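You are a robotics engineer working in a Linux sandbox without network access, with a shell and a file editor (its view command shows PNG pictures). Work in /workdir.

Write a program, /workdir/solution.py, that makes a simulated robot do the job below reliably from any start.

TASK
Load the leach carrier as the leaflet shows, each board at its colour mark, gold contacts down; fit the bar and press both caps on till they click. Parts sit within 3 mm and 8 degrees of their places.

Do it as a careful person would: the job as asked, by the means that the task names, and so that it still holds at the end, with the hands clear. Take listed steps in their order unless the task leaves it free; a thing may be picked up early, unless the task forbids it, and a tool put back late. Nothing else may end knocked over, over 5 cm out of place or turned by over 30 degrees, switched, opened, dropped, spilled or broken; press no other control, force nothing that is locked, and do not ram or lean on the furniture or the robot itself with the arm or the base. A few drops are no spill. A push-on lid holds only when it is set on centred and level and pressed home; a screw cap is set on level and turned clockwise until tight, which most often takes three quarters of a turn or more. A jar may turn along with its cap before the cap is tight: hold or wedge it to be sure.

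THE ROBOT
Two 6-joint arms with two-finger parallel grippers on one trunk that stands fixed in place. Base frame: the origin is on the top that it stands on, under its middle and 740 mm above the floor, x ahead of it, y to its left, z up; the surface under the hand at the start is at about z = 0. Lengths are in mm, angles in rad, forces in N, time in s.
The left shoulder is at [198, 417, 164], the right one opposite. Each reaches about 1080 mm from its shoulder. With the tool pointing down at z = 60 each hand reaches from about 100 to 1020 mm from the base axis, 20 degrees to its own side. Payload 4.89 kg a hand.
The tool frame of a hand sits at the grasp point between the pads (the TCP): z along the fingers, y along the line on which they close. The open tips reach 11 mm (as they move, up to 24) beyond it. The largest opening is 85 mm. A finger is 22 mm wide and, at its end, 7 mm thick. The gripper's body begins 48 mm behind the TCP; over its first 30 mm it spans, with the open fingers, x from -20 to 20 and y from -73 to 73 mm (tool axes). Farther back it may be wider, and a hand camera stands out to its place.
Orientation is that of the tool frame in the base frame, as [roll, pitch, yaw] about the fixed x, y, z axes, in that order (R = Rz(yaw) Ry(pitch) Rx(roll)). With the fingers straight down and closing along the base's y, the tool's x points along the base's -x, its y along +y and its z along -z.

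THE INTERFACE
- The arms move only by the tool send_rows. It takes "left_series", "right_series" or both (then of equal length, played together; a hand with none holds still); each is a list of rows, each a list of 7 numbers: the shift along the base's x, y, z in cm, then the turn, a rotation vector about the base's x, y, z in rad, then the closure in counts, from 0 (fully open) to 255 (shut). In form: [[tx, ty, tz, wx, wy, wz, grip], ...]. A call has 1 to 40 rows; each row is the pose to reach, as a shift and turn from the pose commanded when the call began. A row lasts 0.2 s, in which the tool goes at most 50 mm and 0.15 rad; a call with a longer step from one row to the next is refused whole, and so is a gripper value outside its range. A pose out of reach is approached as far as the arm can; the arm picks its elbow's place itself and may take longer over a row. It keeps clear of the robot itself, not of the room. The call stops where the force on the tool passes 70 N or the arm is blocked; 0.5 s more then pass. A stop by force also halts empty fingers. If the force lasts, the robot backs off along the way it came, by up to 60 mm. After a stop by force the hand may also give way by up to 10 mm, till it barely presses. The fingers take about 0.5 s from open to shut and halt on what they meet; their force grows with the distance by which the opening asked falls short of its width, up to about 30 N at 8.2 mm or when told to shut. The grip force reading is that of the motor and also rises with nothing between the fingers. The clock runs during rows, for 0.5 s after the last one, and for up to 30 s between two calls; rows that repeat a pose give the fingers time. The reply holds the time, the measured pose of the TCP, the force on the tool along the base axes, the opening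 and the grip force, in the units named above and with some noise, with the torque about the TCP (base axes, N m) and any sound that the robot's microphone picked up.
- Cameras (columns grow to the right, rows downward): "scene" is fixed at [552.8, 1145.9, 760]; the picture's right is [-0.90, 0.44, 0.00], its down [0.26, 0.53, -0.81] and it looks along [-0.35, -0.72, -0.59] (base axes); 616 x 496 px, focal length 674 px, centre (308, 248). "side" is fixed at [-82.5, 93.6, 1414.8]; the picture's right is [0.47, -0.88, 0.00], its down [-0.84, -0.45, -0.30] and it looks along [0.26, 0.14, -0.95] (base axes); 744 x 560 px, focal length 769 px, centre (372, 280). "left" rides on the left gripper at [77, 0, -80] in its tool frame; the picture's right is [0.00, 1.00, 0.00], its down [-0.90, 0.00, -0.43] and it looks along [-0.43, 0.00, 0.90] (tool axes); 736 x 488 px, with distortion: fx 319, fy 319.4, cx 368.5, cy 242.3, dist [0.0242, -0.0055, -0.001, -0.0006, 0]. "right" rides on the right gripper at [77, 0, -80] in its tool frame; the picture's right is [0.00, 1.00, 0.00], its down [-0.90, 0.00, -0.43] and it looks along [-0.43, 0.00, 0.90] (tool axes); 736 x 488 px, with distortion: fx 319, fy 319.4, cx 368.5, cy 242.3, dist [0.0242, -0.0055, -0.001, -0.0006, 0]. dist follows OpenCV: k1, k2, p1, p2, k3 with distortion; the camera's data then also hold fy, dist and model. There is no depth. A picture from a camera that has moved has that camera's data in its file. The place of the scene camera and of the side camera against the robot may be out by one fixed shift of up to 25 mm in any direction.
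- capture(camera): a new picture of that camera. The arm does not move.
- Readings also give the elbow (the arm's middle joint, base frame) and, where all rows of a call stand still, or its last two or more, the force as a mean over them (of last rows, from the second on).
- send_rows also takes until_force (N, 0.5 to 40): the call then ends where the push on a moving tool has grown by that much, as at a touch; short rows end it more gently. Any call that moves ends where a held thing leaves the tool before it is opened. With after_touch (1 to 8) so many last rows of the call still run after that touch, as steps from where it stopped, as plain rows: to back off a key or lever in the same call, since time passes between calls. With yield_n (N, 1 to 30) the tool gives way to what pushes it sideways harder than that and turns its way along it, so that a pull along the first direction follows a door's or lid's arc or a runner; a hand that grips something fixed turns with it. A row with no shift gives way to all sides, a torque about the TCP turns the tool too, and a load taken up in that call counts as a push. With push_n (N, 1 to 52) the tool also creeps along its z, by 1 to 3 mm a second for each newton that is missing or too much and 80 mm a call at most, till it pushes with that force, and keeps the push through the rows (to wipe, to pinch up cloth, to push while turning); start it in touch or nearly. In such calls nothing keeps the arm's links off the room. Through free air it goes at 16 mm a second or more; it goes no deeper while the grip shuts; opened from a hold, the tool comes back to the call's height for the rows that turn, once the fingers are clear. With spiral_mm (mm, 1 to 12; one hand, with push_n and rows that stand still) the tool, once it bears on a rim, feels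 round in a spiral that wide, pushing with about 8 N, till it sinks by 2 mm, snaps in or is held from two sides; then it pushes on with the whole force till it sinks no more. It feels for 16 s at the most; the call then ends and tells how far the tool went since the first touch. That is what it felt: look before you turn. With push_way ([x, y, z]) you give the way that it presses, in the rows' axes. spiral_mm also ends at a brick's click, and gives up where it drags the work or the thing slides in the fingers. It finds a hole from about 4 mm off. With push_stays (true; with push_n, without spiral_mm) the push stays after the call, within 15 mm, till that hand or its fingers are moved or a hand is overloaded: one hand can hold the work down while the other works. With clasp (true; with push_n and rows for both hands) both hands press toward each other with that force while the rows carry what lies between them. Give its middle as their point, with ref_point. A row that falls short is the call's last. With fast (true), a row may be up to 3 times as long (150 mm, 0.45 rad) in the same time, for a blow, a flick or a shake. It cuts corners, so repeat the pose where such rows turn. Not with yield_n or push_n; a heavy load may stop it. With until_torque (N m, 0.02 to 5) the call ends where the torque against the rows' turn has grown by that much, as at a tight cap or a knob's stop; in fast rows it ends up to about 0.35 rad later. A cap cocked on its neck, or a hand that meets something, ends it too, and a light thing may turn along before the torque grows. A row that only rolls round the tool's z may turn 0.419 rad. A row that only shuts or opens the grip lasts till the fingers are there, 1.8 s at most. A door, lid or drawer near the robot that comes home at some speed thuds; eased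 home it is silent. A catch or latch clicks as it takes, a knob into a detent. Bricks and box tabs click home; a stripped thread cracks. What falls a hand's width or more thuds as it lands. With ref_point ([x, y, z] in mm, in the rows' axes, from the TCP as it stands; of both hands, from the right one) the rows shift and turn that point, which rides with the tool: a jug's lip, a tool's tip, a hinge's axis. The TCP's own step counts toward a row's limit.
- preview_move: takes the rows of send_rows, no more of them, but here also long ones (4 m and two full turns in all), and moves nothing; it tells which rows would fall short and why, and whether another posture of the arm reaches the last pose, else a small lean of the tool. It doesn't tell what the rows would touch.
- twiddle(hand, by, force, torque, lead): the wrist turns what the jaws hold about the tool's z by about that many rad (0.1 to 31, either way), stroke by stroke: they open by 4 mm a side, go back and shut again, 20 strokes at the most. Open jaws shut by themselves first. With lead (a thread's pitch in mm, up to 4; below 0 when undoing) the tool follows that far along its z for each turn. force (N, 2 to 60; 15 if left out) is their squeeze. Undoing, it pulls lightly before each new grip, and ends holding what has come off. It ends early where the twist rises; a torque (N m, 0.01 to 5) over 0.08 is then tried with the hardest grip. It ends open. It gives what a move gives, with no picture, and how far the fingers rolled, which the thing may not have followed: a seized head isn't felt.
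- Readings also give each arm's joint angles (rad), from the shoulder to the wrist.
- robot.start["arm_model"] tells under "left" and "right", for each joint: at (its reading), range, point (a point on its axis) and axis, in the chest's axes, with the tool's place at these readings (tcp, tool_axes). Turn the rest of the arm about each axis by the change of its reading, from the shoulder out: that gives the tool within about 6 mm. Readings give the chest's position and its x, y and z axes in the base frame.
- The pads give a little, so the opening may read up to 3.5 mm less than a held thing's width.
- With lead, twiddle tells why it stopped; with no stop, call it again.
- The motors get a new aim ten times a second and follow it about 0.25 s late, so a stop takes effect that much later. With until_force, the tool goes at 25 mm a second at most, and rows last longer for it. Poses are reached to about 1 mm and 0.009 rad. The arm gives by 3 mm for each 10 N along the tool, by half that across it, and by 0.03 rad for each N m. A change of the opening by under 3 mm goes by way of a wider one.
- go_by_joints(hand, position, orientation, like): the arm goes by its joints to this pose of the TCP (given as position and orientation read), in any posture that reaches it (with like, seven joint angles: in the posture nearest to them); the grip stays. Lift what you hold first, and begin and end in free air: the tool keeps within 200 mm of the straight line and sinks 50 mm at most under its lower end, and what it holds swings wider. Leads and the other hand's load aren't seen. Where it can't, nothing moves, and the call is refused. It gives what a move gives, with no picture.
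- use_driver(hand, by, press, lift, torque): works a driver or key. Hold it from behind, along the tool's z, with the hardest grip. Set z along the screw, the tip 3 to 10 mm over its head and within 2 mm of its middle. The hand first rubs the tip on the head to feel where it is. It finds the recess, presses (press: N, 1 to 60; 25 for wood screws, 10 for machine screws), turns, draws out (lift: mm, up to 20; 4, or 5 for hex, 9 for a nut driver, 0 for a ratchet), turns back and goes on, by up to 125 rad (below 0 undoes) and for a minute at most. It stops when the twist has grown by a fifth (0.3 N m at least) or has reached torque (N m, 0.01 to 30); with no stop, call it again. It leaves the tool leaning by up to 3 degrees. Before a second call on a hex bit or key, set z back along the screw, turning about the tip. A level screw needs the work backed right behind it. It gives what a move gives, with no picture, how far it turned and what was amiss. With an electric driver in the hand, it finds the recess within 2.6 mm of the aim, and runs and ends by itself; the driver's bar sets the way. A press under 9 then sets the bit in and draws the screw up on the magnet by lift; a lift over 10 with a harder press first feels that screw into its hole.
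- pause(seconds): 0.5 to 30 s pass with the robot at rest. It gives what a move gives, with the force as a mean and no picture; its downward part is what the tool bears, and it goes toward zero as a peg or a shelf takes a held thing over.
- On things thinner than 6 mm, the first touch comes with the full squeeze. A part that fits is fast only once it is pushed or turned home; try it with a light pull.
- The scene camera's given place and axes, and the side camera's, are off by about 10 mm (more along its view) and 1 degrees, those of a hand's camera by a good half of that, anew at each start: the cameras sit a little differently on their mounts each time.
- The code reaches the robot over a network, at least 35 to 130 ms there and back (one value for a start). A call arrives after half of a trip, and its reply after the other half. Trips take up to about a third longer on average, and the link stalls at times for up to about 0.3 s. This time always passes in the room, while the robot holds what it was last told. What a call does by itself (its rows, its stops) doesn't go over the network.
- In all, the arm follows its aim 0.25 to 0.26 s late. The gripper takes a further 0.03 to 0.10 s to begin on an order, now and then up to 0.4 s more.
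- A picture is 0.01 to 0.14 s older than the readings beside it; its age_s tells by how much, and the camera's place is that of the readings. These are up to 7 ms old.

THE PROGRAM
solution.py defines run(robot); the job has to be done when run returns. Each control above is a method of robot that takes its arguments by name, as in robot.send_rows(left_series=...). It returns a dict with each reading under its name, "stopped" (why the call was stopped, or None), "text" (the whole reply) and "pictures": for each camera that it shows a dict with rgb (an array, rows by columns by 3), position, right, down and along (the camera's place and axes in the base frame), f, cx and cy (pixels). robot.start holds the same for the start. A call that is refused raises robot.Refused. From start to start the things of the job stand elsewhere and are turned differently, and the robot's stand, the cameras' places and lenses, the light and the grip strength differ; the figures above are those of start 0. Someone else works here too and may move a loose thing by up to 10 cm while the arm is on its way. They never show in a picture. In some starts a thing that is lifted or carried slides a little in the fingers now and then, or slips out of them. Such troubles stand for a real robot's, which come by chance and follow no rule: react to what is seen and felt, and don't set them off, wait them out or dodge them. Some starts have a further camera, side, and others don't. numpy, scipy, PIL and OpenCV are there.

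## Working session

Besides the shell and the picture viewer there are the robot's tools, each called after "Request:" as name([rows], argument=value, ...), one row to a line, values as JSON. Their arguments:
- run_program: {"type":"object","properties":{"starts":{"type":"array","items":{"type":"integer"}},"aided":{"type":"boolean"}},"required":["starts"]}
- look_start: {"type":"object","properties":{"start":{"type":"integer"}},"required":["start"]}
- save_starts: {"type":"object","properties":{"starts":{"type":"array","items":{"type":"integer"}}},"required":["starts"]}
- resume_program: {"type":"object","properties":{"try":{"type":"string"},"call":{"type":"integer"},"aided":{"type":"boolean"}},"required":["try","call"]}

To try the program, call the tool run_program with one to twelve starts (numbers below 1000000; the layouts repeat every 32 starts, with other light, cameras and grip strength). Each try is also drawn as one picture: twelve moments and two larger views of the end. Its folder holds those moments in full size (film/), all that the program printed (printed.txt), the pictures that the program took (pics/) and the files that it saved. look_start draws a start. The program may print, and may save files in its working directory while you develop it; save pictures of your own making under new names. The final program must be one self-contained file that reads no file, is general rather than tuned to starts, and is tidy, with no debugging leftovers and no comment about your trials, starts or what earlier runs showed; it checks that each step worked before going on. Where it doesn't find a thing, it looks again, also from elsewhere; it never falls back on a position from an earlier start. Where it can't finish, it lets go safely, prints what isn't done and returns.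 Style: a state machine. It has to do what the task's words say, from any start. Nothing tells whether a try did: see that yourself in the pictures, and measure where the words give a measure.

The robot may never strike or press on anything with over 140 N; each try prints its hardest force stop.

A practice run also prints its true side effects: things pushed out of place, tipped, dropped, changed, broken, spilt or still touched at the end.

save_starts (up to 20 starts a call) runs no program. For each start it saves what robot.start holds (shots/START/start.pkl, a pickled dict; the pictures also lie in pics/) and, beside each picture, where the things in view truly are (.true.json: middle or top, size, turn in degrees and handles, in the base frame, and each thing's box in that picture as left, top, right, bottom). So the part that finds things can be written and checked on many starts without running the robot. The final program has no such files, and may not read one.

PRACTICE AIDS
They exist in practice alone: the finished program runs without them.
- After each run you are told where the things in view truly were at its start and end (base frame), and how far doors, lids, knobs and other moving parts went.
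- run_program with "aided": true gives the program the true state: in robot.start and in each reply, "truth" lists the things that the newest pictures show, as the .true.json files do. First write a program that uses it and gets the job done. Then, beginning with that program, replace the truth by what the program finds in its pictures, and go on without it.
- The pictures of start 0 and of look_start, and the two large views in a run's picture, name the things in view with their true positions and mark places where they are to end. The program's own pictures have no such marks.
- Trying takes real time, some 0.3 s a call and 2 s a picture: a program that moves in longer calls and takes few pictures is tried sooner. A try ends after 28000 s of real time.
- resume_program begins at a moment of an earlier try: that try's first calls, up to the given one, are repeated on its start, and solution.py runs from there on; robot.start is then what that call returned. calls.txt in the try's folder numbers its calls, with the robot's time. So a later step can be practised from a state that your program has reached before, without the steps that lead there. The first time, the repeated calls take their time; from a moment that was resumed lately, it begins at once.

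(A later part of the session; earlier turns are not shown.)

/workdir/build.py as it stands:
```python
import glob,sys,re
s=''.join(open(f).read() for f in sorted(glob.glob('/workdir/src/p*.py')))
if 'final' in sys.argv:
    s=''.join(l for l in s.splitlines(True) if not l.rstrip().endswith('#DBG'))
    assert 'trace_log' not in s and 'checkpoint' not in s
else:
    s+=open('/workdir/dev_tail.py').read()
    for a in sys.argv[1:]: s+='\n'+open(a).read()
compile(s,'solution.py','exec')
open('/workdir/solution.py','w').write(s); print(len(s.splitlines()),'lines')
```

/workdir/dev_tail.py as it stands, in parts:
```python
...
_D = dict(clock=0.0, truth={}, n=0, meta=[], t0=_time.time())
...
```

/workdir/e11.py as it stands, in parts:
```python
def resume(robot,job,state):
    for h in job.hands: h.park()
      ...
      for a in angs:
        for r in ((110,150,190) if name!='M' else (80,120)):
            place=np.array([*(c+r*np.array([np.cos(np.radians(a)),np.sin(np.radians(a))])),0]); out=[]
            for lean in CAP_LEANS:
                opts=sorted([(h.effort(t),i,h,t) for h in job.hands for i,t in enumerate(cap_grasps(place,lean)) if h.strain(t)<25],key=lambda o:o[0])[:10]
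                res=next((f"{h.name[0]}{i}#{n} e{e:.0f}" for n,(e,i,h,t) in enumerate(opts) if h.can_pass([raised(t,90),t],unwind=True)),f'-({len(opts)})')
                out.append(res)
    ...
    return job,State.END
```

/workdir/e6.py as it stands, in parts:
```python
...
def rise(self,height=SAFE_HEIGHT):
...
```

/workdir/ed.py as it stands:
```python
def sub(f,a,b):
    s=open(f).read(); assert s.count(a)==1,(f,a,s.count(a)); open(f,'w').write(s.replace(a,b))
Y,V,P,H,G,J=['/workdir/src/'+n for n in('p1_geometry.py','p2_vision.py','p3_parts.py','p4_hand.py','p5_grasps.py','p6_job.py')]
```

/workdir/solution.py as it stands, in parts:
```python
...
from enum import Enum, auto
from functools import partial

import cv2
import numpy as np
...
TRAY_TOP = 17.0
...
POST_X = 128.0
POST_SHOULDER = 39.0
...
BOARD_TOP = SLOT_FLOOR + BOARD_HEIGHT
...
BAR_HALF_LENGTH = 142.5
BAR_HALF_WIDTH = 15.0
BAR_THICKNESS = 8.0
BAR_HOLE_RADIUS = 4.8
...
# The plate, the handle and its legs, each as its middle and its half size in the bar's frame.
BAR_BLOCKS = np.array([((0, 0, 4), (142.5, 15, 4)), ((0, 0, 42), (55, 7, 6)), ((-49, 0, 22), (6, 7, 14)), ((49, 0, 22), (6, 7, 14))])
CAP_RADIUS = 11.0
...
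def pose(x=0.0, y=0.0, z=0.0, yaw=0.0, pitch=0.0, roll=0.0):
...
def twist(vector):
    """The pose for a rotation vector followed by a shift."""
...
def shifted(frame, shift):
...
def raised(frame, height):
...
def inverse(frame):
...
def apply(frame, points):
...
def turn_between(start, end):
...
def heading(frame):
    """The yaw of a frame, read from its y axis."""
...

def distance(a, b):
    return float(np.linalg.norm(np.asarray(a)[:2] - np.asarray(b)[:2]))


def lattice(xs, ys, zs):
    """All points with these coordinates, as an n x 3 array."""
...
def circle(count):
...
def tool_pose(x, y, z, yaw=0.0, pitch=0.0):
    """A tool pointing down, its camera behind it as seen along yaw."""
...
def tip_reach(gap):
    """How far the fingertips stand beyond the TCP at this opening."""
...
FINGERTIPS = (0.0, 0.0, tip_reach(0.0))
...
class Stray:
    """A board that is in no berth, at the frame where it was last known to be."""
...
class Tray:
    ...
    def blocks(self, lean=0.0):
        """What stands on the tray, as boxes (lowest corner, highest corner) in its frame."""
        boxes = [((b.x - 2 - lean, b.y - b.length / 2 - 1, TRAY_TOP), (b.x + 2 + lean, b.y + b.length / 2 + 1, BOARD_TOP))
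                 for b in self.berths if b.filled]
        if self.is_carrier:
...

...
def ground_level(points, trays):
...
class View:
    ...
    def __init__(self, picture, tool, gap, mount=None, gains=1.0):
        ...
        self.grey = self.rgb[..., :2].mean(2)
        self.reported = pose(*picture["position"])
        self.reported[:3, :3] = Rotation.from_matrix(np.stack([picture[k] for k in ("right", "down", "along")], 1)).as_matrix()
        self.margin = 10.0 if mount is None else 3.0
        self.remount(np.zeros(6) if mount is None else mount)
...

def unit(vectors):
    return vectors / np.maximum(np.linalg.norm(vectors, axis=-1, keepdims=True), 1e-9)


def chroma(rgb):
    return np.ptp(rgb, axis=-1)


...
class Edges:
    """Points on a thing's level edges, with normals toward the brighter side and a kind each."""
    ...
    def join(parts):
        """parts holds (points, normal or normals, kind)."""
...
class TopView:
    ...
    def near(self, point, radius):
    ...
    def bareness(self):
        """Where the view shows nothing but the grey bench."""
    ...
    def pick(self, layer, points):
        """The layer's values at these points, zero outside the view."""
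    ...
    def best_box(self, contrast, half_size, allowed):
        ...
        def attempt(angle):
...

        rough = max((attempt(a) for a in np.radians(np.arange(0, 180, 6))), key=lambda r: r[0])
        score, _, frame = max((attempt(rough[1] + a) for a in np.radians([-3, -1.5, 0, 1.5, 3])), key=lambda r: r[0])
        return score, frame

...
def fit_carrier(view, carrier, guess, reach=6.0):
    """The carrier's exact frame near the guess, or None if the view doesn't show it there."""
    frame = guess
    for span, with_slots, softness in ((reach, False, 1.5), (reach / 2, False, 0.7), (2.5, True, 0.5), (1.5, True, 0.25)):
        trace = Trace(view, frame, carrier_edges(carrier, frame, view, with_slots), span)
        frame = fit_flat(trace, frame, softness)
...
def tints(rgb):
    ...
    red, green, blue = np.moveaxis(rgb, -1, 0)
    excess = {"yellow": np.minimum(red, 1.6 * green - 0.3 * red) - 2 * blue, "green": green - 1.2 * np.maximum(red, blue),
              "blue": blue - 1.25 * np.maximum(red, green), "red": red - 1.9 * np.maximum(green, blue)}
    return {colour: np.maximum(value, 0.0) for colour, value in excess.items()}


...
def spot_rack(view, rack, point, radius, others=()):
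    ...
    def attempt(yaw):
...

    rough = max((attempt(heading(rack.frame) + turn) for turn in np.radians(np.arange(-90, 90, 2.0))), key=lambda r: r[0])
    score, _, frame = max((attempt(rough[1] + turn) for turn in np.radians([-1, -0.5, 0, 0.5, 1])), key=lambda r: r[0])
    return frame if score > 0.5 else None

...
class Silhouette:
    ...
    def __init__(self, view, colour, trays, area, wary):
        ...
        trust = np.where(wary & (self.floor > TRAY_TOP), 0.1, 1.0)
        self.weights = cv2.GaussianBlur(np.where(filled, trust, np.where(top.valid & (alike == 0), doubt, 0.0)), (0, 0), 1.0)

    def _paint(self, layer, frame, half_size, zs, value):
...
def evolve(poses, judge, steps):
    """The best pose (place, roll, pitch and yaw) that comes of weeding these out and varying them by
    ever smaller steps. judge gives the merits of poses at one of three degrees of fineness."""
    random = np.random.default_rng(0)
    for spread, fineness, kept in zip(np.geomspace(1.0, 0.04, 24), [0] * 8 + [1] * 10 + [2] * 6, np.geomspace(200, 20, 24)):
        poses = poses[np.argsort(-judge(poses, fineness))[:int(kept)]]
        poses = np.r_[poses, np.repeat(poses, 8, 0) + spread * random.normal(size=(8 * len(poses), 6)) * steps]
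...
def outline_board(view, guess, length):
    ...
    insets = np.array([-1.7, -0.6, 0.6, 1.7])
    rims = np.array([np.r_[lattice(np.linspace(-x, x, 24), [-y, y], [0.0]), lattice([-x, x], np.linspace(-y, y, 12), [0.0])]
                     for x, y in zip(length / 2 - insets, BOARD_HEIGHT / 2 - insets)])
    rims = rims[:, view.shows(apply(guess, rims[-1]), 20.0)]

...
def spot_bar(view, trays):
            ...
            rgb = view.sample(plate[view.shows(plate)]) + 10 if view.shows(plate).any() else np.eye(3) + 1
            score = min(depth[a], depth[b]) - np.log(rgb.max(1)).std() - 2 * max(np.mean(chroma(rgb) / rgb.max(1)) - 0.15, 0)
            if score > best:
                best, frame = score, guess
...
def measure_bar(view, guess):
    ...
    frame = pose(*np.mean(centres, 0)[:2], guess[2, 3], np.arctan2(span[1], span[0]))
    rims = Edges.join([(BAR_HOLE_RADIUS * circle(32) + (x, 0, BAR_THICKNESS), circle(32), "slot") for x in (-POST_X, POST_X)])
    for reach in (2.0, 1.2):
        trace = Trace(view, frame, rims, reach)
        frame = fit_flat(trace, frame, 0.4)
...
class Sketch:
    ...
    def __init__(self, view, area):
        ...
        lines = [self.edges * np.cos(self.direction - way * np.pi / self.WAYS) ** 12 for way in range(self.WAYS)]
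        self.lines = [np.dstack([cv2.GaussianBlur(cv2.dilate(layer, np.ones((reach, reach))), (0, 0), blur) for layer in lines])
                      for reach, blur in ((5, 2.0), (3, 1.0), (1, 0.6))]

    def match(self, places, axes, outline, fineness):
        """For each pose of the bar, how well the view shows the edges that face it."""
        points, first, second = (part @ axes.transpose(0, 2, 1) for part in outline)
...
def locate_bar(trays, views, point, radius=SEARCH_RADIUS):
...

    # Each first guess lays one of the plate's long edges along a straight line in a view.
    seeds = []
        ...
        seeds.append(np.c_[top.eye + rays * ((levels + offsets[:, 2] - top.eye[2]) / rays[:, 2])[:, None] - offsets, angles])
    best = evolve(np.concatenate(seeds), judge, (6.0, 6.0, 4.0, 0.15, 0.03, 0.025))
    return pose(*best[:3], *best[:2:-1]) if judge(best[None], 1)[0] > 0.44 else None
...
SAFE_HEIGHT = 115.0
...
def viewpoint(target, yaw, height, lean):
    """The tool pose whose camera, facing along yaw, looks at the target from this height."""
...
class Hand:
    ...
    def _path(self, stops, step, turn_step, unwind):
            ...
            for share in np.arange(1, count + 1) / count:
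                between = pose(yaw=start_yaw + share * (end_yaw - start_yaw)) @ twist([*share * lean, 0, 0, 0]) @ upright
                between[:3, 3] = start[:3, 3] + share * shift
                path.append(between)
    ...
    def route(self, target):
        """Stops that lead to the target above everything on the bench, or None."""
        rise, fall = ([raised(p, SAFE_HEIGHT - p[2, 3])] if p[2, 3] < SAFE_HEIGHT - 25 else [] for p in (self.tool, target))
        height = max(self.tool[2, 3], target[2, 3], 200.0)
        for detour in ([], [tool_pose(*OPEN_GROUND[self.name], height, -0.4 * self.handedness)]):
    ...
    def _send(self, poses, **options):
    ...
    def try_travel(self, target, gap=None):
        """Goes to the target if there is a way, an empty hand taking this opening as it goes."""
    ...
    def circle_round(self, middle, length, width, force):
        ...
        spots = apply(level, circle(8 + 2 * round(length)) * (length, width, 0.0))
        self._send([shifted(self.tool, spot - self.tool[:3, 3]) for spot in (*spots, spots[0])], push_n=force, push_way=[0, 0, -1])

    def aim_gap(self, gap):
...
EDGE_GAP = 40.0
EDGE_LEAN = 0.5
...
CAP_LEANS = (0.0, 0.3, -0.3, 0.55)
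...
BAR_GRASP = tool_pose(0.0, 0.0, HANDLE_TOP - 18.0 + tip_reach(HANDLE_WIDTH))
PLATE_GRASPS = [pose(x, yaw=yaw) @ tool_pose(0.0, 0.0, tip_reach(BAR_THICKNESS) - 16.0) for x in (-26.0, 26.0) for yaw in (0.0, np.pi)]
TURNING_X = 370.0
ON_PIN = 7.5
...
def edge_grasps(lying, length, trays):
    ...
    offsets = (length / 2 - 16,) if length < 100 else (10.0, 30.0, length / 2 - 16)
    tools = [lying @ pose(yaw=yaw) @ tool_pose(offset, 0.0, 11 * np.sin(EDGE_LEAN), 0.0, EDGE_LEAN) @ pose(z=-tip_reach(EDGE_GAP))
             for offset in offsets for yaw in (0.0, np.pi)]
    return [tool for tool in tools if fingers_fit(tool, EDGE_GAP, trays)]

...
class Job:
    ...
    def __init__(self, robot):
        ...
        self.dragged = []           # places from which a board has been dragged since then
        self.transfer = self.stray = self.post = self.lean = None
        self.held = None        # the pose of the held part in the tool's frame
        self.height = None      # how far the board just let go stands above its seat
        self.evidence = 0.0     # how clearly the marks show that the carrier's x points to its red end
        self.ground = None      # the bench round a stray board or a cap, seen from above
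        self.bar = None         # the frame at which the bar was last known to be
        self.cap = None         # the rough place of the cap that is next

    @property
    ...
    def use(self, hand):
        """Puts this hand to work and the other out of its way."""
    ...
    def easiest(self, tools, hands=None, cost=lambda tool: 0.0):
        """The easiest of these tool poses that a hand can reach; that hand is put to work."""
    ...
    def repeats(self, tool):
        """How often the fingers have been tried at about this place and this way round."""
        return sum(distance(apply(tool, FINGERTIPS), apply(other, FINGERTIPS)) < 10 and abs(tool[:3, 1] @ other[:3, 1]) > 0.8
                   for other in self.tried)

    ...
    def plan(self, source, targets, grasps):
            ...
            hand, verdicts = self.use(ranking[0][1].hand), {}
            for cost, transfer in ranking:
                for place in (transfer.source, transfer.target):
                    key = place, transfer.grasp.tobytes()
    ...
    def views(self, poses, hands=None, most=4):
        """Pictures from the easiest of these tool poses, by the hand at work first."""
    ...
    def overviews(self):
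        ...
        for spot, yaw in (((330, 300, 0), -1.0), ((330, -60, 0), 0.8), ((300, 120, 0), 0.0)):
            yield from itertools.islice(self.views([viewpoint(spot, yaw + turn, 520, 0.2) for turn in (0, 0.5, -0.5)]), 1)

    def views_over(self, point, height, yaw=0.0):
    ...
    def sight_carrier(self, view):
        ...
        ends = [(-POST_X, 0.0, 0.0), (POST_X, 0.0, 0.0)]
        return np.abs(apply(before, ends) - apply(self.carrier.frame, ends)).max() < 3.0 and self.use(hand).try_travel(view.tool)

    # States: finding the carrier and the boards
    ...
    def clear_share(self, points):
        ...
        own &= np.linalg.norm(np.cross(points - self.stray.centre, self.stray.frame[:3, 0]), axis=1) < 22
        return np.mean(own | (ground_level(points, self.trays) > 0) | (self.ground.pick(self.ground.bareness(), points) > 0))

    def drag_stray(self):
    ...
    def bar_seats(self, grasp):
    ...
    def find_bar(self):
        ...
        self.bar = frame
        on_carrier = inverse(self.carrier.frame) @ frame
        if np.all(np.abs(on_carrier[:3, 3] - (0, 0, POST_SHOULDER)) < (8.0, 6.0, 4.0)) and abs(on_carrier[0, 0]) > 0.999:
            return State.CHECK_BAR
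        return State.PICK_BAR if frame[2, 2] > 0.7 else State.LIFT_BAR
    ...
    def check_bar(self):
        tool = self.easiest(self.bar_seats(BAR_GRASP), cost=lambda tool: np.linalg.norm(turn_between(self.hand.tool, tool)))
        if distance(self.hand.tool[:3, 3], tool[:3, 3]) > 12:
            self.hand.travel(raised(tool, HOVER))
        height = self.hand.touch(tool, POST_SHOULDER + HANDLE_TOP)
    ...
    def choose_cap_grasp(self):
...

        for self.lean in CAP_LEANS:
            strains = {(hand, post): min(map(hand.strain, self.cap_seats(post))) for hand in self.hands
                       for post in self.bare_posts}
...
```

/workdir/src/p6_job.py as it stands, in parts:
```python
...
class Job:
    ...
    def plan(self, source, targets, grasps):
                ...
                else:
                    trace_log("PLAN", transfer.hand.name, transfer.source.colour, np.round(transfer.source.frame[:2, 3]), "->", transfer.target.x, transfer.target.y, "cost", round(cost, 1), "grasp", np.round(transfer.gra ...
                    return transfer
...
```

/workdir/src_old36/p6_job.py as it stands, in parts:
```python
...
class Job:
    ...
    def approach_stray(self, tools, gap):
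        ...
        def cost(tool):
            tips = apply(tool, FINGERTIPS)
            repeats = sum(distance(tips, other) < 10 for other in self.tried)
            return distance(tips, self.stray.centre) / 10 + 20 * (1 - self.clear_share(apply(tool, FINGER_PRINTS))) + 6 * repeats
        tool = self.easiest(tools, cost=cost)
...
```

```bash
cd /workdir && python3 - <<'E'
from ed import *
sub(Y,'''BAR_BLOCKS = np.array([((0, 0, 4), (142.5, 15, 4)), ((0, 0, 42), (55, 7, 6)), ((-49, 0, 22), (6, 7, 14)), ((49, 0, 22), (6, 7, 14))])''',
'''BAR_BLOCKS = np.array([((0, 0, 4), (BAR_HALF_LENGTH, BAR_HALF_WIDTH, 4)), ((0, 0, 42), (55, 7, 6)),
                       ((-49, 0, 22), (6, 7, 14)), ((49, 0, 22), (6, 7, 14))])''')
sub(Y,'''        boxes = [((b.x - 2 - lean, b.y - b.length / 2 - 1, TRAY_TOP), (b.x + 2 + lean, b.y + b.length / 2 + 1, BOARD_TOP))
                 for b in self.berths if b.filled]''','''        boxes = [((b.x - 2 - lean, b.y - b.length / 2 - 1, TRAY_TOP),
                  (b.x + 2 + lean, b.y + b.length / 2 + 1, BOARD_TOP)) for b in self.berths if b.filled]''')
sub(V,'''def unit(vectors):
    return vectors / np.maximum(np.linalg.norm(vectors, axis=-1, keepdims=True), 1e-9)


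''','')
sub(Y,'''def distance(a, b):
''','''def unit(vectors):
    return vectors / np.maximum(np.linalg.norm(vectors, axis=-1, keepdims=True), 1e-9)


def distance(a, b):
    """The distance between two points as seen from above."""
''')
sub(V,'''        self.reported = pose(*picture["position"])
        self.reported[:3, :3] = Rotation.from_matrix(np.stack([picture[k] for k in ("right", "down", "along")], 1)).as_matrix()
''','''        axes = Rotation.from_matrix(np.stack([picture[k] for k in ("right", "down", "along")], 1))
        self.reported = twist([*axes.as_rotvec(), *picture["position"]])
''')
sub(V,'''    frame = guess
    for span, with_slots, softness in ((reach, False, 1.5), (reach / 2, False, 0.7), (2.5, True, 0.5), (1.5, True, 0.25)):
''','''    frame, stages = guess, ((reach, False, 1.5), (reach / 2, False, 0.7), (2.5, True, 0.5), (1.5, True, 0.25))
    for span, with_slots, softness in stages:
''')
sub(P,'''    excess = {"yellow": np.minimum(red, 1.6 * green - 0.3 * red) - 2 * blue, "green": green - 1.2 * np.maximum(red, blue),
              "blue": blue - 1.25 * np.maximum(red, green), "red": red - 1.9 * np.maximum(green, blue)}''',
'''    excess = {"yellow": np.minimum(red, 1.6 * green - 0.3 * red) - 2 * blue,
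              "green": green - 1.2 * np.maximum(red, blue),
              "blue": blue - 1.25 * np.maximum(red, green),
              "red": red - 1.9 * np.maximum(green, blue)}''')
sub(P,'''    rough = max((attempt(heading(rack.frame) + turn) for turn in np.radians(np.arange(-90, 90, 2.0))), key=lambda r: r[0])
    score, _, frame = max((attempt(rough[1] + turn) for turn in np.radians([-1, -0.5, 0, 0.5, 1])), key=lambda r: r[0])
''','''    _, yaw, _ = max(map(attempt, heading(rack.frame) + np.radians(np.arange(-90, 90, 2.0))), key=itemgetter(0))
    score, _, frame = max(map(attempt, yaw + np.radians([-1, -0.5, 0, 0.5, 1])), key=itemgetter(0))
''')
sub(V,'''        rough = max((attempt(a) for a in np.radians(np.arange(0, 180, 6))), key=lambda r: r[0])
        score, _, frame = max((attempt(rough[1] + a) for a in np.radians([-3, -1.5, 0, 1.5, 3])), key=lambda r: r[0])
''','''        _, rough, _ = max(map(attempt, np.radians(np.arange(0, 180, 6))), key=itemgetter(0))
        score, _, frame = max(map(attempt, rough + np.radians([-3, -1.5, 0, 1.5, 3])), key=itemgetter(0))
''')
sub(Y,"from functools import partial\n","from functools import partial\nfrom operator import itemgetter\n")
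sub(P,'''        self.weights = cv2.GaussianBlur(np.where(filled, trust, np.where(top.valid & (alike == 0), doubt, 0.0)), (0, 0), 1.0)
''','''        self.weights = cv2.GaussianBlur(np.where(filled, trust, doubt * (top.valid & (alike == 0))), (0, 0), 1.0)
''')
sub(P,'''    random = np.random.default_rng(0)
    for spread, fineness, kept in zip(np.geomspace(1.0, 0.04, 24), [0] * 8 + [1] * 10 + [2] * 6, np.geomspace(200, 20, 24)):
''','''    random, finenesses = np.random.default_rng(0), [0] * 8 + [1] * 10 + [2] * 6
    for spread, fineness, kept in zip(np.geomspace(1.0, 0.04, 24), finenesses, np.geomspace(200, 20, 24)):
''')
sub(P,'''    rims = np.array([np.r_[lattice(np.linspace(-x, x, 24), [-y, y], [0.0]), lattice([-x, x], np.linspace(-y, y, 12), [0.0])]
''','''    rims = np.array([np.r_[lattice(np.linspace(-x, x, 24), [-y, y], [0.0]),
                           lattice([-x, x], np.linspace(-y, y, 12), [0.0])]
''')
sub(P,'''            score = min(depth[a], depth[b]) - np.log(rgb.max(1)).std() - 2 * max(np.mean(chroma(rgb) / rgb.max(1)) - 0.15, 0)
''','''            unevenness, saturation = np.log(rgb.max(1)).std(), np.mean(chroma(rgb) / rgb.max(1))
            score = min(depth[a], depth[b]) - unevenness - 2 * max(saturation - 0.15, 0)
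''')
sub(P,'''    rims = Edges.join([(BAR_HOLE_RADIUS * circle(32) + (x, 0, BAR_THICKNESS), circle(32), "slot") for x in (-POST_X, POST_X)])
''','''    rims = Edges.join([(BAR_HOLE_RADIUS * circle(32) + (x, 0, BAR_THICKNESS), circle(32), "slot")
                       for x in (-POST_X, POST_X)])
''')
sub(P,'''        self.lines = [np.dstack([cv2.GaussianBlur(cv2.dilate(layer, np.ones((reach, reach))), (0, 0), blur) for layer in lines])
                      for reach, blur in ((5, 2.0), (3, 1.0), (1, 0.6))]''','''        self.lines = [np.dstack([cv2.GaussianBlur(cv2.dilate(layer, np.ones((reach, reach))), (0, 0), blur)
                                 for layer in lines]) for reach, blur in ((5, 2.0), (3, 1.0), (1, 0.6))]''')
old=open(P).read(); a=old.index("    # Each first guess lays one of the plate's"); b=old.index("    best = evolve(np.concatenate(seeds), judge, (6.0")
sub(P,old[a:b],"    seeds = [sketch.first_guesses(point, radius + 60, random) for sketch in sketches]\n")
sub(P,'''    def match(self, places, axes, outline, fineness):
''','''    def first_guesses(self, point, radius, random, count=6000):
        """Poses of the bar that each lay one of its plate's long edges along a straight line near the point."""
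        top = self.top
        doubled = [cv2.GaussianBlur(self.edges * turn(2 * self.direction), (0, 0), 5.0) for turn in (np.sin, np.cos)]
        weights = self.edges * np.hypot(*doubled) * cv2.dilate(self.grey, np.ones((7, 7))) * top.near(point, radius)
        weights = weights.ravel() + 1e-12
        cells = np.unravel_index(random.choice(len(weights), count, p=weights / weights.sum()), top.valid.shape)
        rolls = random.choice([0.0, -1.76, 1.76], count) + 0.15 * random.normal(size=count)
        angles = np.c_[rolls, np.zeros(count), np.arctan2(*doubled)[cells] / 2]
        spots = np.c_[random.uniform(-140, 140, count), random.choice([-1, 1], count) * BAR_HALF_WIDTH,
                      np.full(count, BAR_THICKNESS)]
        offsets = Rotation.from_euler("xyz", angles).apply(spots)
        levels = BAR_HALF_WIDTH * (np.abs(rolls) > 1) + random.choice([0.0, 0.0, TRAY_TOP, BOARD_TOP], count)
        rays = top.points[cells] - top.eye
        shares = (levels + offsets[:, 2] - top.eye[2]) / rays[:, 2]
        return np.c_[top.eye + rays * shares[:, None] - offsets, angles]

    def match(self, places, axes, outline, fineness):
''')
sub(H,'''                between = pose(yaw=start_yaw + share * (end_yaw - start_yaw)) @ twist([*share * lean, 0, 0, 0]) @ upright
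''','''                yaw = start_yaw + share * (end_yaw - start_yaw)
                between = pose(yaw=yaw) @ twist([*share * lean, 0, 0, 0]) @ upright
''')
sub(H,'''        rise, fall = ([raised(p, SAFE_HEIGHT - p[2, 3])] if p[2, 3] < SAFE_HEIGHT - 25 else [] for p in (self.tool, target))
''','''        rise, fall = ([raised(end, SAFE_HEIGHT - end[2, 3])] if end[2, 3] < SAFE_HEIGHT - 25 else []
                      for end in (self.tool, target))
''')
sub(H,'''        self._send([shifted(self.tool, spot - self.tool[:3, 3]) for spot in (*spots, spots[0])], push_n=force, push_way=[0, 0, -1])
''','''        path = [shifted(self.tool, spot - self.tool[:3, 3]) for spot in (*spots, spots[0])]
        self._send(path, push_n=force, push_way=[0, 0, -1])
''')
sub(G,'''PLATE_GRASPS = [pose(x, yaw=yaw) @ tool_pose(0.0, 0.0, tip_reach(BAR_THICKNESS) - 16.0) for x in (-26.0, 26.0) for yaw in (0.0, np.pi)]
''','''PLATE_GRASPS = [tool_pose(x, 0.0, tip_reach(BAR_THICKNESS) - 16.0, yaw) for x in (-26.0, 26.0) for yaw in (0.0, np.pi)]
''')
sub(G,'''    tools = [lying @ pose(yaw=yaw) @ tool_pose(offset, 0.0, 11 * np.sin(EDGE_LEAN), 0.0, EDGE_LEAN) @ pose(z=-tip_reach(EDGE_GAP))
             for offset in offsets for yaw in (0.0, np.pi)]
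''','''    leaning = tool_pose(0.0, 0.0, 11 * np.sin(EDGE_LEAN), 0.0, EDGE_LEAN) @ pose(z=-tip_reach(EDGE_GAP))
    tools = [lying @ pose(yaw=yaw) @ pose(offset) @ leaning for offset in offsets for yaw in (0.0, np.pi)]
''')
sub(J,'''        return sum(distance(apply(tool, FINGERTIPS), apply(other, FINGERTIPS)) < 10 and abs(tool[:3, 1] @ other[:3, 1]) > 0.8
                   for other in self.tried)''','''        tips = apply(tool, FINGERTIPS)
        return sum(distance(tips, apply(other, FINGERTIPS)) < 10 and abs(tool[:3, 1] @ other[:3, 1]) > 0.8
                   for other in self.tried)''')
sub(J,'''            yield from itertools.islice(self.views([viewpoint(spot, yaw + turn, 520, 0.2) for turn in (0, 0.5, -0.5)]), 1)
''','''            poses = [viewpoint(spot, yaw + turn, 520, 0.2) for turn in (0, 0.5, -0.5)]
            yield from itertools.islice(self.views(poses), 1)
''')
sub(J,'''        return np.abs(apply(before, ends) - apply(self.carrier.frame, ends)).max() < 3.0 and self.use(hand).try_travel(view.tool)
''','''        moved = np.abs(apply(before, ends) - apply(self.carrier.frame, ends)).max()
        return moved < 3.0 and self.use(hand).try_travel(view.tool)
''')
sub(J,'''        return np.mean(own | (ground_level(points, self.trays) > 0) | (self.ground.pick(self.ground.bareness(), points) > 0))
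''','''        bare = self.ground.pick(self.ground.bareness(), points) > 0
        return np.mean(own | bare | (ground_level(points, self.trays) > 0))
''')
sub(J,'''        on_carrier = inverse(self.carrier.frame) @ frame
        if np.all(np.abs(on_carrier[:3, 3] - (0, 0, POST_SHOULDER)) < (8.0, 6.0, 4.0)) and abs(on_carrier[0, 0]) > 0.999:
''','''        from_seat = inverse(raised(self.carrier.frame, POST_SHOULDER)) @ frame
        if np.all(np.abs(from_seat[:3, 3]) < (8.0, 6.0, 4.0)) and abs(from_seat[0, 0]) > 0.999:
''')
sub(J,'''        tool = self.easiest(self.bar_seats(BAR_GRASP), cost=lambda tool: np.linalg.norm(turn_between(self.hand.tool, tool)))
''','''        tool = self.easiest(self.bar_seats(BAR_GRASP),
                            cost=lambda tool: np.linalg.norm(turn_between(self.hand.tool, tool)))
''')
sub(J,"            for cost, transfer in ranking:\n","            for _, transfer in ranking:\n")
sub(J,'''"cost", round(cost, 1), "grasp"''','''"cost", round(_, 1), "grasp"''')
sub(J,'''        for self.lean in CAP_LEANS:
''','''        for lean in CAP_LEANS:
            self.lean = lean
''')
sub(J,'''        self.transfer = self.stray = self.post = self.lean = None
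        self.held = None        # the pose of the held part in the tool's frame
        self.height = None      # how far the board just let go stands above its seat
        self.evidence = 0.0     # how clearly the marks show that the carrier's x points to its red end
        self.ground = None      # the bench round a stray board or a cap, seen from above
        self.bar = None         # the frame at which the bar was last known to be
        self.cap = None         # the rough place of the cap that is next
''','''        self.transfer = None        # the way of the board at hand
        self.stray = None           # that board, once it has left its berth
        self.held = None            # the pose of the held part in the tool's frame
        self.height = None          # how far the board just let go stands above its seat
        self.evidence = 0.0         # how clearly the marks show that the carrier's x points to its red end
        self.ground = None          # the bench round a stray board or a cap, seen from above
        self.bar = None             # the frame at which the bar was last known to be
        self.cap = None             # the rough place of the cap that is next
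        self.post = None            # the post that it goes on
        self.lean = None            # how the tool leans while it holds that cap
''')
import re
for f in (V,P,H,G,J):
    s=open(f).read()
    s=re.sub(r"key=lambda (\w+): \1\[0\]\)",r"key=itemgetter(0))",s)
    open(f,'w').write(s)
E
python3 build.py final && awk 'length>120{print FNR": "length}' solution.py; grep -n "key=lambda" solution.py | cut -c1-150; cat > m1.py <<'E'
MODES=[None]*2+['way','drop','carrier','way','lean','carrier','drop','way','carrier','bench','way','drop']+[None]*9; SEED=3
_D['cap']=2200
E
python3 build.py e6.py m1.py
```

```text
2456 lines
799:    colour = max(values, key=lambda c: values[c].mean())
987:    holes = sorted(map(tuple, holes), key=lambda hole: -depth[hole])[:60]
1131:    blob = min(blobs, key=lambda k: np.linalg.norm(middles[k] - middle))
1732:        for ranking in sorted(filter(None, rankings), key=lambda r: r[0][0] + 1.5 * (r[0][1].hand is not self.hand)):
1749:        for hand in hands or sorted(self.hands, key=lambda h: h is not self.hand):
1837:        for hand in sorted(self.hands, key=lambda h: h is not self.hand):
1904:        source = max(self.boards(colour), key=lambda berth: distance(berth.frame[:3, 3], ARM_BASE["right"]))
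1952:        for x in sorted(strips, key=lambda x: abs(x - target.x) + 300 * any(abs(x - t) < 15 for t in taken)):
2330:                self.cap = max(places, key=lambda place: distance(place, ARM_BASE["right"]))
2352:                self.post = min(self.bare_posts, key=lambda post: strains[self.hand, post])
2613 lines
```

Request:
run_program(starts=[126,133,117,139,146,153], aided=true)

```text
start 126: the program ran to its end; ended at 1219 s after 738 calls; force stops 0; side effects: none; picture: runs/046_start126/film.png
truly, at the start (base frame, mm): leach carrier middle [218.0, 181.0, 29.0], turned 24.0 degrees; green desktop board middle [319.0, 432.0, 23.0], turned 8.0 degrees; green desktop board middle [331.0, 345.0, 23.0], turned 8.0 degrees; green desktop board middle [320.0, -48.0, 23.0], turned -7.0 degrees; yellow divider middle [328.0, 367.0, 23.0], turned 8.0 degrees; blue laptop board middle [286.0, 405.0, 23.0], turned 8.0 degrees; blue laptop board middle [357.0, 415.0, 23.0], turned 8.0 degrees; blue laptop board middle [287.0, -22.0, 23.0], turned -7.0 degrees; blue laptop board middle [359.0, -30.0, 23.0], turned -7.0 degrees; blue laptop board middle [277.0, -110.0, 23.0], turned -7.0 degrees; blue laptop board middle [349.0, -118.0, 23.0], turned -7.0 degrees; yellow divider middle [318.0, -70.0, 23.0], turned -7.0 degrees; red desktop board middle [316.0, 454.0, 23.0], turned 8.0 degrees; red desktop board middle [325.0, 389.0, 23.0], turned 8.0 degrees; red desktop board middle [315.0, -92.0, 23.0], turned -7.0 degrees; grey clamp bar middle [442.0, 117.0, 24.0], turned -85.0 degrees
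truly, at the end (base frame, mm): leach carrier middle [207.0, 178.0, 29.0], turned 25.0 degrees; green desktop board middle [134.0, 145.0, 23.0], turned 115.0 degrees; green desktop board middle [117.0, 135.0, 23.0], turned 115.0 degrees; green desktop board middle [153.0, 153.0, 23.0], turned 115.0 degrees; yellow divider middle [244.0, 194.0, 23.0], turned 115.0 degrees; blue laptop board middle [286.0, 404.0, 23.0], turned 8.0 degrees; blue laptop board middle [181.0, 221.0, 18.0], turned 114.0 degrees; blue laptop board middle [287.0, -23.0, 23.0], turned -7.0 degrees; blue laptop board middle [359.0, -32.0, 23.0], turned -7.0 degrees; blue laptop board middle [277.0, -111.0, 23.0], turned -7.0 degrees; blue laptop board middle [348.0, -119.0, 23.0], turned -7.0 degrees; yellow divider middle [169.0, 161.0, 23.0], turned -65.0 degrees; red desktop board middle [316.0, 453.0, 23.0], turned 8.0 degrees; red desktop board middle [325.0, 387.0, 23.0], turned 8.0 degrees; red desktop board middle [315.0, -93.0, 23.0], turned -7.0 degrees; grey clamp bar middle [442.0, 117.0, 24.0], turned -85.0 degrees
PICK_BOARD: a part slipped out of the fingers
PICK_BOARD: a part slipped out of the fingers
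PICK_BOARD: a part slipped out of the fingers
PICK_BOARD: a part slipped out of the fingers
DRAG_STRAY: the rows must be a list of 1 to 40 entries
DRAG_STRAY: the rows must be a list of 1 to 40 entries
DRAG_STRAY: the rows must be a list of 1 to 40 entries
DRAG_STRAY: the rows must be a list of 1 to 40 entries
LIFT_STRAY: no hand reaches a part
LIFT_STRAY: no hand reaches a part
LIFT_STRAY: no hand reaches a part
LIFT_STRAY: no hand reaches a part
LIFT_STRAY: no hand reaches a part
LIFT_STRAY: no hand reaches a part
LIFT_STRAY: no hand reaches a part
LIFT_STRAY: no hand reaches a part
LIFT_STRAY: no hand reaches a part
LIFT_STRAY: no hand reaches a part
LIFT_STRAY: no hand reaches a part
Not done: 6 blue board(s), 3 red board(s), the bar, 2 cap(s)
calls 738 pics 143 real 832

start 133: the program ran to its end; ended at 1253 s after 894 calls; force stops 0; side effects: none; picture: runs/046_start133/film.png
truly, at the start (base frame, mm): leach carrier middle [193.0, 133.0, 29.0], turned -176.0 degrees; green desktop board middle [389.0, 363.0, 23.0], turned -25.0 degrees; green desktop board middle [352.0, 284.0, 23.0], turned -25.0 degrees; green desktop board middle [355.0, -33.0, 23.0], turned -5.0 degrees; yellow divider middle [361.0, 304.0, 23.0], turned -25.0 degrees; blue laptop board middle [347.0, 359.0, 23.0], turned -25.0 degrees; blue laptop board middle [412.0, 328.0, 23.0], turned -25.0 degrees; blue laptop board middle [321.0, -8.0, 23.0], turned -5.0 degrees; blue laptop board middle [393.0, -14.0, 23.0], turned -5.0 degrees; blue laptop board middle [314.0, -96.0, 23.0], turned -5.0 degrees; blue laptop board middle [386.0, -102.0, 23.0], turned -5.0 degrees; yellow divider middle [353.0, -55.0, 23.0], turned -5.0 degrees; red desktop board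 middle [398.0, 383.0, 23.0], turned -25.0 degrees; red desktop board middle [370.0, 323.0, 23.0], turned -25.0 degrees; red desktop board middle [352.0, -77.0, 23.0], turned -5.0 degrees; grey clamp bar middle [492.0, 59.0, 24.0], turned 82.0 degrees
truly, at the end (base frame, mm): leach carrier middle [194.0, 132.0, 29.0], turned -176.0 degrees; green desktop board middle [274.0, 138.0, 23.0], turned -86.0 degrees; green desktop board middle [253.0, 137.0, 23.0], turned -86.0 degrees; green desktop board middle [293.0, 138.0, 23.0], turned -86.0 degrees; yellow divider middle [235.0, 135.0, 23.0], turned 94.0 degrees; blue laptop board middle [175.0, 95.0, 23.0], turned -86.0 degrees; blue laptop board middle [196.0, 96.0, 23.0], turned -86.0 degrees; blue laptop board middle [171.0, 167.0, 23.0], turned -86.0 degrees; blue laptop board middle [216.0, 99.0, 23.0], turned -86.0 degrees; blue laptop board middle [211.0, 170.0, 23.0], turned -86.0 degrees; blue laptop board middle [190.0, 168.0, 23.0], turned -86.0 degrees; yellow divider middle [155.0, 129.0, 23.0], turned 94.0 degrees; red desktop board middle [115.0, 128.0, 23.0], turned -86.0 degrees; red desktop board middle [134.0, 128.0, 23.0], turned -86.0 degrees; red desktop board middle [94.0, 127.0, 23.0], turned -86.0 degrees; grey clamp bar middle [194.0, 133.0, 63.0], turned -176.0 degrees
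PICK_BOARD: a part slipped out of the fingers
PICK_BOARD: the fingers met something on their way to a part
PICK_BOARD: a part slipped out of the fingers
PICK_BOARD: a part slipped out of the fingers
PICK_BOARD: a part slipped out of the fingers
PICK_BOARD: a part slipped out of the fingers
RIGHT_STRAY: the fingers missed a part
RIGHT_STRAY: the fingers missed a part
PICK_BOARD: a part slipped out of the fingers
PICK_BOARD: a part slipped out of the fingers
PICK_BOARD: a part slipped out of the fingers
The carrier is loaded and closed.
calls 894 pics 139 real 884

start 117: the program ran to its end; ended at 1673 s after 1116 calls; force stops 0; side effects: none; picture: runs/046_start117/film.png
truly, at the start (base frame, mm): leach carrier middle [291.0, 137.0, 29.0], turned -88.0 degrees; green desktop board middle [351.0, 438.0, 23.0], turned 0.0 degrees; green desktop board middle [351.0, 350.0, 23.0], turned 0.0 degrees; green desktop board middle [275.0, -128.0, 23.0], turned 20.0 degrees; yellow divider middle [351.0, 372.0, 23.0], turned 0.0 degrees; blue laptop board middle [315.0, 416.0, 23.0], turned 0.0 degrees; blue laptop board middle [387.0, 416.0, 23.0], turned 0.0 degrees; blue laptop board middle [234.0, -119.0, 23.0], turned 20.0 degrees; blue laptop board middle [302.0, -95.0, 23.0], turned 20.0 degrees; blue laptop board middle [264.0, -202.0, 23.0], turned 20.0 degrees; blue laptop board middle [332.0, -178.0, 23.0], turned 20.0 degrees; yellow divider middle [283.0, -149.0, 23.0], turned 20.0 degrees; red desktop board middle [351.0, 460.0, 23.0], turned 0.0 degrees; red desktop board middle [351.0, 394.0, 23.0], turned 0.0 degrees; red desktop board middle [290.0, -169.0, 23.0], turned 20.0 degrees; grey clamp bar middle [449.0, 169.0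, 24.0], turned 76.0 degrees
truly, at the end (base frame, mm): leach carrier middle [290.0, 134.0, 29.0], turned -87.0 degrees; green desktop board middle [287.0, 194.0, 23.0], turned 3.0 degrees; green desktop board middle [285.0, 214.0, 23.0], turned 3.0 degrees; green desktop board middle [285.0, 233.0, 23.0], turned 3.0 degrees; yellow divider middle [288.0, 173.0, 23.0], turned 3.0 degrees; blue laptop board middle [254.0, 112.0, 23.0], turned 3.0 degrees; blue laptop board middle [325.0, 155.0, 23.0], turned 3.0 degrees; blue laptop board middle [254.0, 132.0, 23.0], turned 3.0 degrees; blue laptop board middle [328.0, 116.0, 23.0], turned 3.0 degrees; blue laptop board middle [252.0, 152.0, 23.0], turned 3.0 degrees; blue laptop board middle [327.0, 136.0, 23.0], turned 3.0 degrees; yellow divider middle [291.0, 93.0, 23.0], turned 3.0 degrees; red desktop board middle [294.0, 73.0, 23.0], turned 3.0 degrees; red desktop board middle [293.0, 54.0, 23.0], turned 3.0 degrees; red desktop board middle [294.0, 34.0, 23.0], turned 3.0 degrees; grey clamp bar middle [289.0, 133.0, 63.0], turned 93.0 degrees
PICK_BOARD: a part slipped out of the fingers
PICK_BOARD: a part slipped out of the fingers
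PICK_BOARD: a part slipped out of the fingers
PICK_BOARD: a part slipped out of the fingers
PICK_BOARD: the fingers met something on their way to a part
PICK_BOARD: a part slipped out of the fingers
PICK_BOARD: a part slipped out of the fingers
PICK_BOARD: a part slipped out of the fingers
PICK_BOARD: a part slipped out of the fingers
PICK_BOARD: a part slipped out of the fingers
PICK_BOARD: a part slipped out of the fingers
PICK_BOARD: a part slipped out of the fingers
PICK_BOARD: a part slipped out of the fingers
The carrier is loaded and closed.
calls 1116 pics 164 real 1148

start 139: the program ran to its end; ended at 1562 s after 1103 calls; force stops 0; side effects: lc divider1 is still touched; picture: runs/046_start139/film.png
truly, at the start (base frame, mm): leach carrier middle [227.0, 126.0, 29.0], turned -166.0 degrees; green desktop board middle [324.0, 374.0, 23.0], turned 2.0 degrees; green desktop board middle [327.0, 286.0, 23.0], turned 2.0 degrees; green desktop board middle [241.0, -100.0, 23.0], turned -24.0 degrees; yellow divider middle [326.0, 308.0, 23.0], turned 2.0 degrees; blue laptop board middle [288.0, 351.0, 23.0], turned 2.0 degrees; blue laptop board middle [360.0, 353.0, 23.0], turned 2.0 degrees; blue laptop board middle [217.0, -66.0, 23.0], turned -24.0 degrees; blue laptop board middle [283.0, -94.0, 23.0], turned -24.0 degrees; blue laptop board middle [182.0, -146.0, 23.0], turned -24.0 degrees; blue laptop board middle [248.0, -175.0, 23.0], turned -24.0 degrees; yellow divider middle [232.0, -120.0, 23.0], turned -24.0 degrees; red desktop board middle [323.0, 396.0, 23.0], turned 2.0 degrees; red desktop board middle [325.0, 330.0, 23.0], turned 2.0 degrees; red desktop board middle [224.0, -140.0, 23.0], turned -24.0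 degrees; grey clamp bar middle [460.0, 96.0, 24.0], turned -89.0 degrees
truly, at the end (base frame, mm): leach carrier middle [-48.0, 90.0, 29.0], turned -89.0 degrees; green desktop board middle [-48.0, 150.0, 23.0], turned 1.0 degrees; green desktop board middle [-48.0, 170.0, 23.0], turned 1.0 degrees; green desktop board middle [-49.0, 190.0, 23.0], turned 1.0 degrees; yellow divider middle [-45.0, 50.0, 32.0], turned 2.0 degrees; blue laptop board middle [-12.0, 71.0, 23.0], turned 1.0 degrees; blue laptop board middle [-83.0, 110.0, 23.0], turned 1.0 degrees; blue laptop board middle [-12.0, 111.0, 23.0], turned 1.0 degrees; blue laptop board middle [-12.0, 91.0, 23.0], turned 1.0 degrees; blue laptop board middle [182.0, -145.0, 23.0], turned -23.0 degrees; blue laptop board middle [-71.0, 79.0, 28.0], turned 91.0 degrees; yellow divider middle [-48.0, 130.0, 23.0], turned 1.0 degrees; red desktop board middle [321.0, 401.0, 23.0], turned 2.0 degrees; red desktop board middle [323.0, 335.0, 27.0], turned 2.0 degrees; red desktop board middle [224.0, -139.0, 23.0], turned -23.0 degrees; grey clamp bar middle [460.0, 96.0, 24.0], turned -89.0 degrees
PICK_BOARD: a part slipped out of the fingers
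PICK_BOARD: a part slipped out of the fingers
PICK_BOARD: a part slipped out of the fingers
PICK_BOARD: a part slipped out of the fingers
DRAG_STRAY: the rows must be a list of 1 to 40 entries
PICK_BOARD: a part slipped out of the fingers
PICK_BOARD: a part slipped out of the fingers
PICK_BOARD: a part slipped out of the fingers
PICK_BOARD: a part slipped out of the fingers
LIFT_STRAY: no hand reaches a part
FIND_STRAY: the right arm fell short
DRAG_STRAY: the left arm cannot rise
FIND_STRAY: the right arm fell short
LIFT_STRAY: no hand reaches a part
Not done: 2 blue board(s), 3 red board(s), the bar, 2 cap(s)
calls 1103 pics 194 real 1262

start 146: the program ran to its end; ended at 2339 s after 1482 calls; force stops 0; side effects: none; picture: runs/046_start146/film.png
truly, at the start (base frame, mm): leach carrier middle [343.0, 181.0, 29.0], turned -93.0 degrees; green desktop board middle [305.0, 484.0, 23.0], turned -12.0 degrees; green desktop board middle [287.0, 398.0, 23.0], turned -12.0 degrees; green desktop board middle [282.0, -66.0, 23.0], turned -5.0 degrees; yellow divider middle [292.0, 419.0, 23.0], turned -12.0 degrees; blue laptop board middle [265.0, 469.0, 23.0], turned -12.0 degrees; blue laptop board middle [336.0, 455.0, 23.0], turned -12.0 degrees; blue laptop board middle [248.0, -41.0, 23.0], turned -5.0 degrees; blue laptop board middle [319.0, -47.0, 23.0], turned -5.0 degrees; blue laptop board middle [240.0, -129.0, 23.0], turned -5.0 degrees; blue laptop board middle [312.0, -135.0, 23.0], turned -5.0 degrees; yellow divider middle [280.0, -88.0, 23.0], turned -5.0 degrees; red desktop board middle [310.0, 505.0, 23.0], turned -12.0 degrees; red desktop board middle [296.0, 441.0, 23.0], turned -12.0 degrees; red desktop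 board middle [278.0, -110.0, 23.0], turned -5.0 degrees; grey clamp bar middle [472.0, 246.0, 24.0], turned -93.0 degrees
truly, at the end (base frame, mm): leach carrier middle [316.0, 173.0, 29.0], turned -84.0 degrees; green desktop board middle [309.0, 254.0, 23.0], turned 6.0 degrees; green desktop board middle [307.0, 273.0, 23.0], turned 5.0 degrees; green desktop board middle [311.0, 233.0, 23.0], turned 6.0 degrees; yellow divider middle [313.0, 213.0, 23.0], turned 5.0 degrees; blue laptop board middle [278.0, 190.0, 23.0], turned 5.0 degrees; blue laptop board middle [351.0, 197.0, 23.0], turned 5.0 degrees; blue laptop board middle [353.0, 157.0, 23.0], turned 6.0 degrees; blue laptop board middle [353.0, 177.0, 23.0], turned 6.0 degrees; blue laptop board middle [282.0, 150.0, 23.0], turned 5.0 degrees; blue laptop board middle [281.0, 170.0, 23.0], turned 5.0 degrees; yellow divider middle [320.0, 133.0, 23.0], turned 6.0 degrees; red desktop board middle [322.0, 115.0, 23.0], turned 6.0 degrees; red desktop board middle [324.0, 95.0, 23.0], turned 6.0 degrees; red desktop board middle [326.0, 74.0, 23.0], turned 5.0 degrees; grey clamp bar middle [317.0, 173.0, 63.0], turned -84.0 degrees
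PICK_BOARD: a part slipped out of the fingers
LIFT_STRAY: the fingers met something beside a fallen board
LIFT_STRAY: the fingers met something beside a fallen board
LIFT_STRAY: the fingers met something beside a fallen board
LIFT_STRAY: the fingers met something beside a fallen board
LIFT_STRAY: the fingers met something beside a fallen board
LIFT_STRAY: the fingers met something beside a fallen board
LIFT_STRAY: the fingers met something beside a fallen board
PICK_BOARD: a part slipped out of the fingers
PICK_BOARD: a part slipped out of the fingers
PINCH_STRAY: the fingers met something on their way to a part
PICK_BOARD: a part slipped out of the fingers
PICK_BOARD: a part slipped out of the fingers
INSERT_BOARD: something is in the way of a board
PICK_BOARD: a part slipped out of the fingers
PICK_BOARD: a part slipped out of the fingers
PICK_BOARD: a part slipped out of the fingers
PICK_BOARD: a part slipped out of the fingers
PICK_BOARD: a part slipped out of the fingers
DRAG_STRAY: the rows must be a list of 1 to 40 entries
LIFT_STRAY: the fingers met something beside a fallen board
LIFT_STRAY: the fingers met something beside a fallen board
LIFT_STRAY: the fingers met something beside a fallen board
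PICK_BOARD: a part slipped out of the fingers
PICK_BAR: the fingers met something on their way to a part
The carrier is loaded and closed.
calls 1482 pics 266 real 1647

start 153: the program ran to its end; ended at 1843 s after 1217 calls; force stops 3, the hardest at 70 N; side effects: none; picture: runs/046_start153/film.png
truly, at the start (base frame, mm): leach carrier middle [272.0, 97.0, 29.0], turned 173.0 degrees; green desktop board middle [250.0, 409.0, 23.0], turned -21.0 degrees; green desktop board middle [219.0, 326.0, 23.0], turned -21.0 degrees; green desktop board middle [317.0, -112.0, 23.0], turned -6.0 degrees; yellow divider middle [227.0, 347.0, 23.0], turned -21.0 degrees; blue laptop board middle [209.0, 401.0, 23.0], turned -21.0 degrees; blue laptop board middle [276.0, 375.0, 23.0], turned -21.0 degrees; blue laptop board middle [284.0, -86.0, 23.0], turned -6.0 degrees; blue laptop board middle [356.0, -94.0, 23.0], turned -6.0 degrees; blue laptop board middle [274.0, -174.0, 23.0], turned -6.0 degrees; blue laptop board middle [346.0, -182.0, 23.0], turned -6.0 degrees; yellow divider middle [315.0, -134.0, 23.0], turned -6.0 degrees; red desktop board middle [258.0, 429.0, 23.0], turned -21.0 degrees; red desktop board middle [235.0, 368.0, 23.0], turned -21.0 degrees; red desktop board middle [312.0, -156.0, 23.0], turned -6.0 degrees; grey clamp bar middle [457.0, 129.0, 24.0], turned -91.0 degrees
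truly, at the end (base frame, mm): leach carrier middle [274.0, 97.0, 29.0], turned 173.0 degrees; green desktop board middle [334.0, 89.0, 23.0], turned -97.0 degrees; green desktop board middle [353.0, 87.0, 23.0], turned -97.0 degrees; green desktop board middle [373.0, 84.0, 23.0], turned -97.0 degrees; yellow divider middle [313.0, 92.0, 23.0], turned 83.0 degrees; blue laptop board middle [250.0, 64.0, 23.0], turned 83.0 degrees; blue laptop board middle [259.0, 134.0, 23.0], turned -97.0 degrees; blue laptop board middle [298.0, 131.0, 23.0], turned -97.0 degrees; blue laptop board middle [279.0, 132.0, 23.0], turned -97.0 degrees; blue laptop board middle [269.0, 62.0, 23.0], turned -97.0 degrees; blue laptop board middle [290.0, 59.0, 23.0], turned -97.0 degrees; yellow divider middle [233.0, 102.0, 23.0], turned -97.0 degrees; red desktop board middle [462.0, 50.0, 24.0], turned 137.0 degrees; red desktop board middle [236.0, 365.0, 23.0], turned -19.0 degrees; red desktop board middle [313.0, -152.0, 23.0], turned -7.0 degrees; grey clamp bar middle [453.0, 123.0, 24.0], turned -91.0 degrees
PICK_BOARD: a part slipped out of the fingers
PICK_BOARD: a part slipped out of the fingers
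PICK_BOARD: a part slipped out of the fingers
PINCH_STRAY: the fingers met something on their way to a part
PICK_BOARD: a part slipped out of the fingers
PICK_BOARD: a part slipped out of the fingers
PICK_BOARD: a part slipped out of the fingers
PICK_BOARD: a part slipped out of the fingers
PICK_BOARD: a part slipped out of the fingers
PICK_BOARD: a part slipped out of the fingers
PICK_BOARD: a part slipped out of the fingers
PICK_BOARD: a part slipped out of the fingers
PINCH_STRAY: the fingers met something on their way to a part
PINCH_STRAY: the fingers met something on their way to a part
PINCH_STRAY: the fingers met something on their way to a part
PINCH_STRAY: the fingers met something on their way to a part
PINCH_STRAY: the fingers met something on their way to a part
PINCH_STRAY: the fingers met something on their way to a part
PINCH_STRAY: the fingers met something on their way to a part
PINCH_STRAY: the right arm was stopped: stopped in row 3 (right hand): the force on the tool passed its limit at 70 N (the readings are from after the stop); the commanded pose is now the measured one
PINCH_STRAY: the right arm was stopped: stopped in row 3 (right hand): the force on the tool passed its limit at 70 N (the readings are from after the stop); the commanded pose is now the measured one
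PINCH_STRAY: the fingers met something on their way to a part
PINCH_STRAY: the fingers met something on their way to a part
PINCH_STRAY: the fingers met something on their way to a part
PINCH_STRAY: the fingers met something on their way to a part
PINCH_STRAY: the fingers met something on their way to a part
PINCH_STRAY: the right arm was stopped: stopped in row 3 (right hand): the force on the tool passed its limit at 70 N (the readings are from after the stop); the commanded pose is now the measured one
PINCH_STRAY: the fingers met something on their way to a part
PINCH_STRAY: the fingers met something on their way to a part
PINCH_STRAY: the fingers met something on their way to a part
PINCH_STRAY: the fingers met something on their way to a part
Not done: 3 red board(s), the bar, 2 cap(s)
calls 1217 pics 227 real 1292
```

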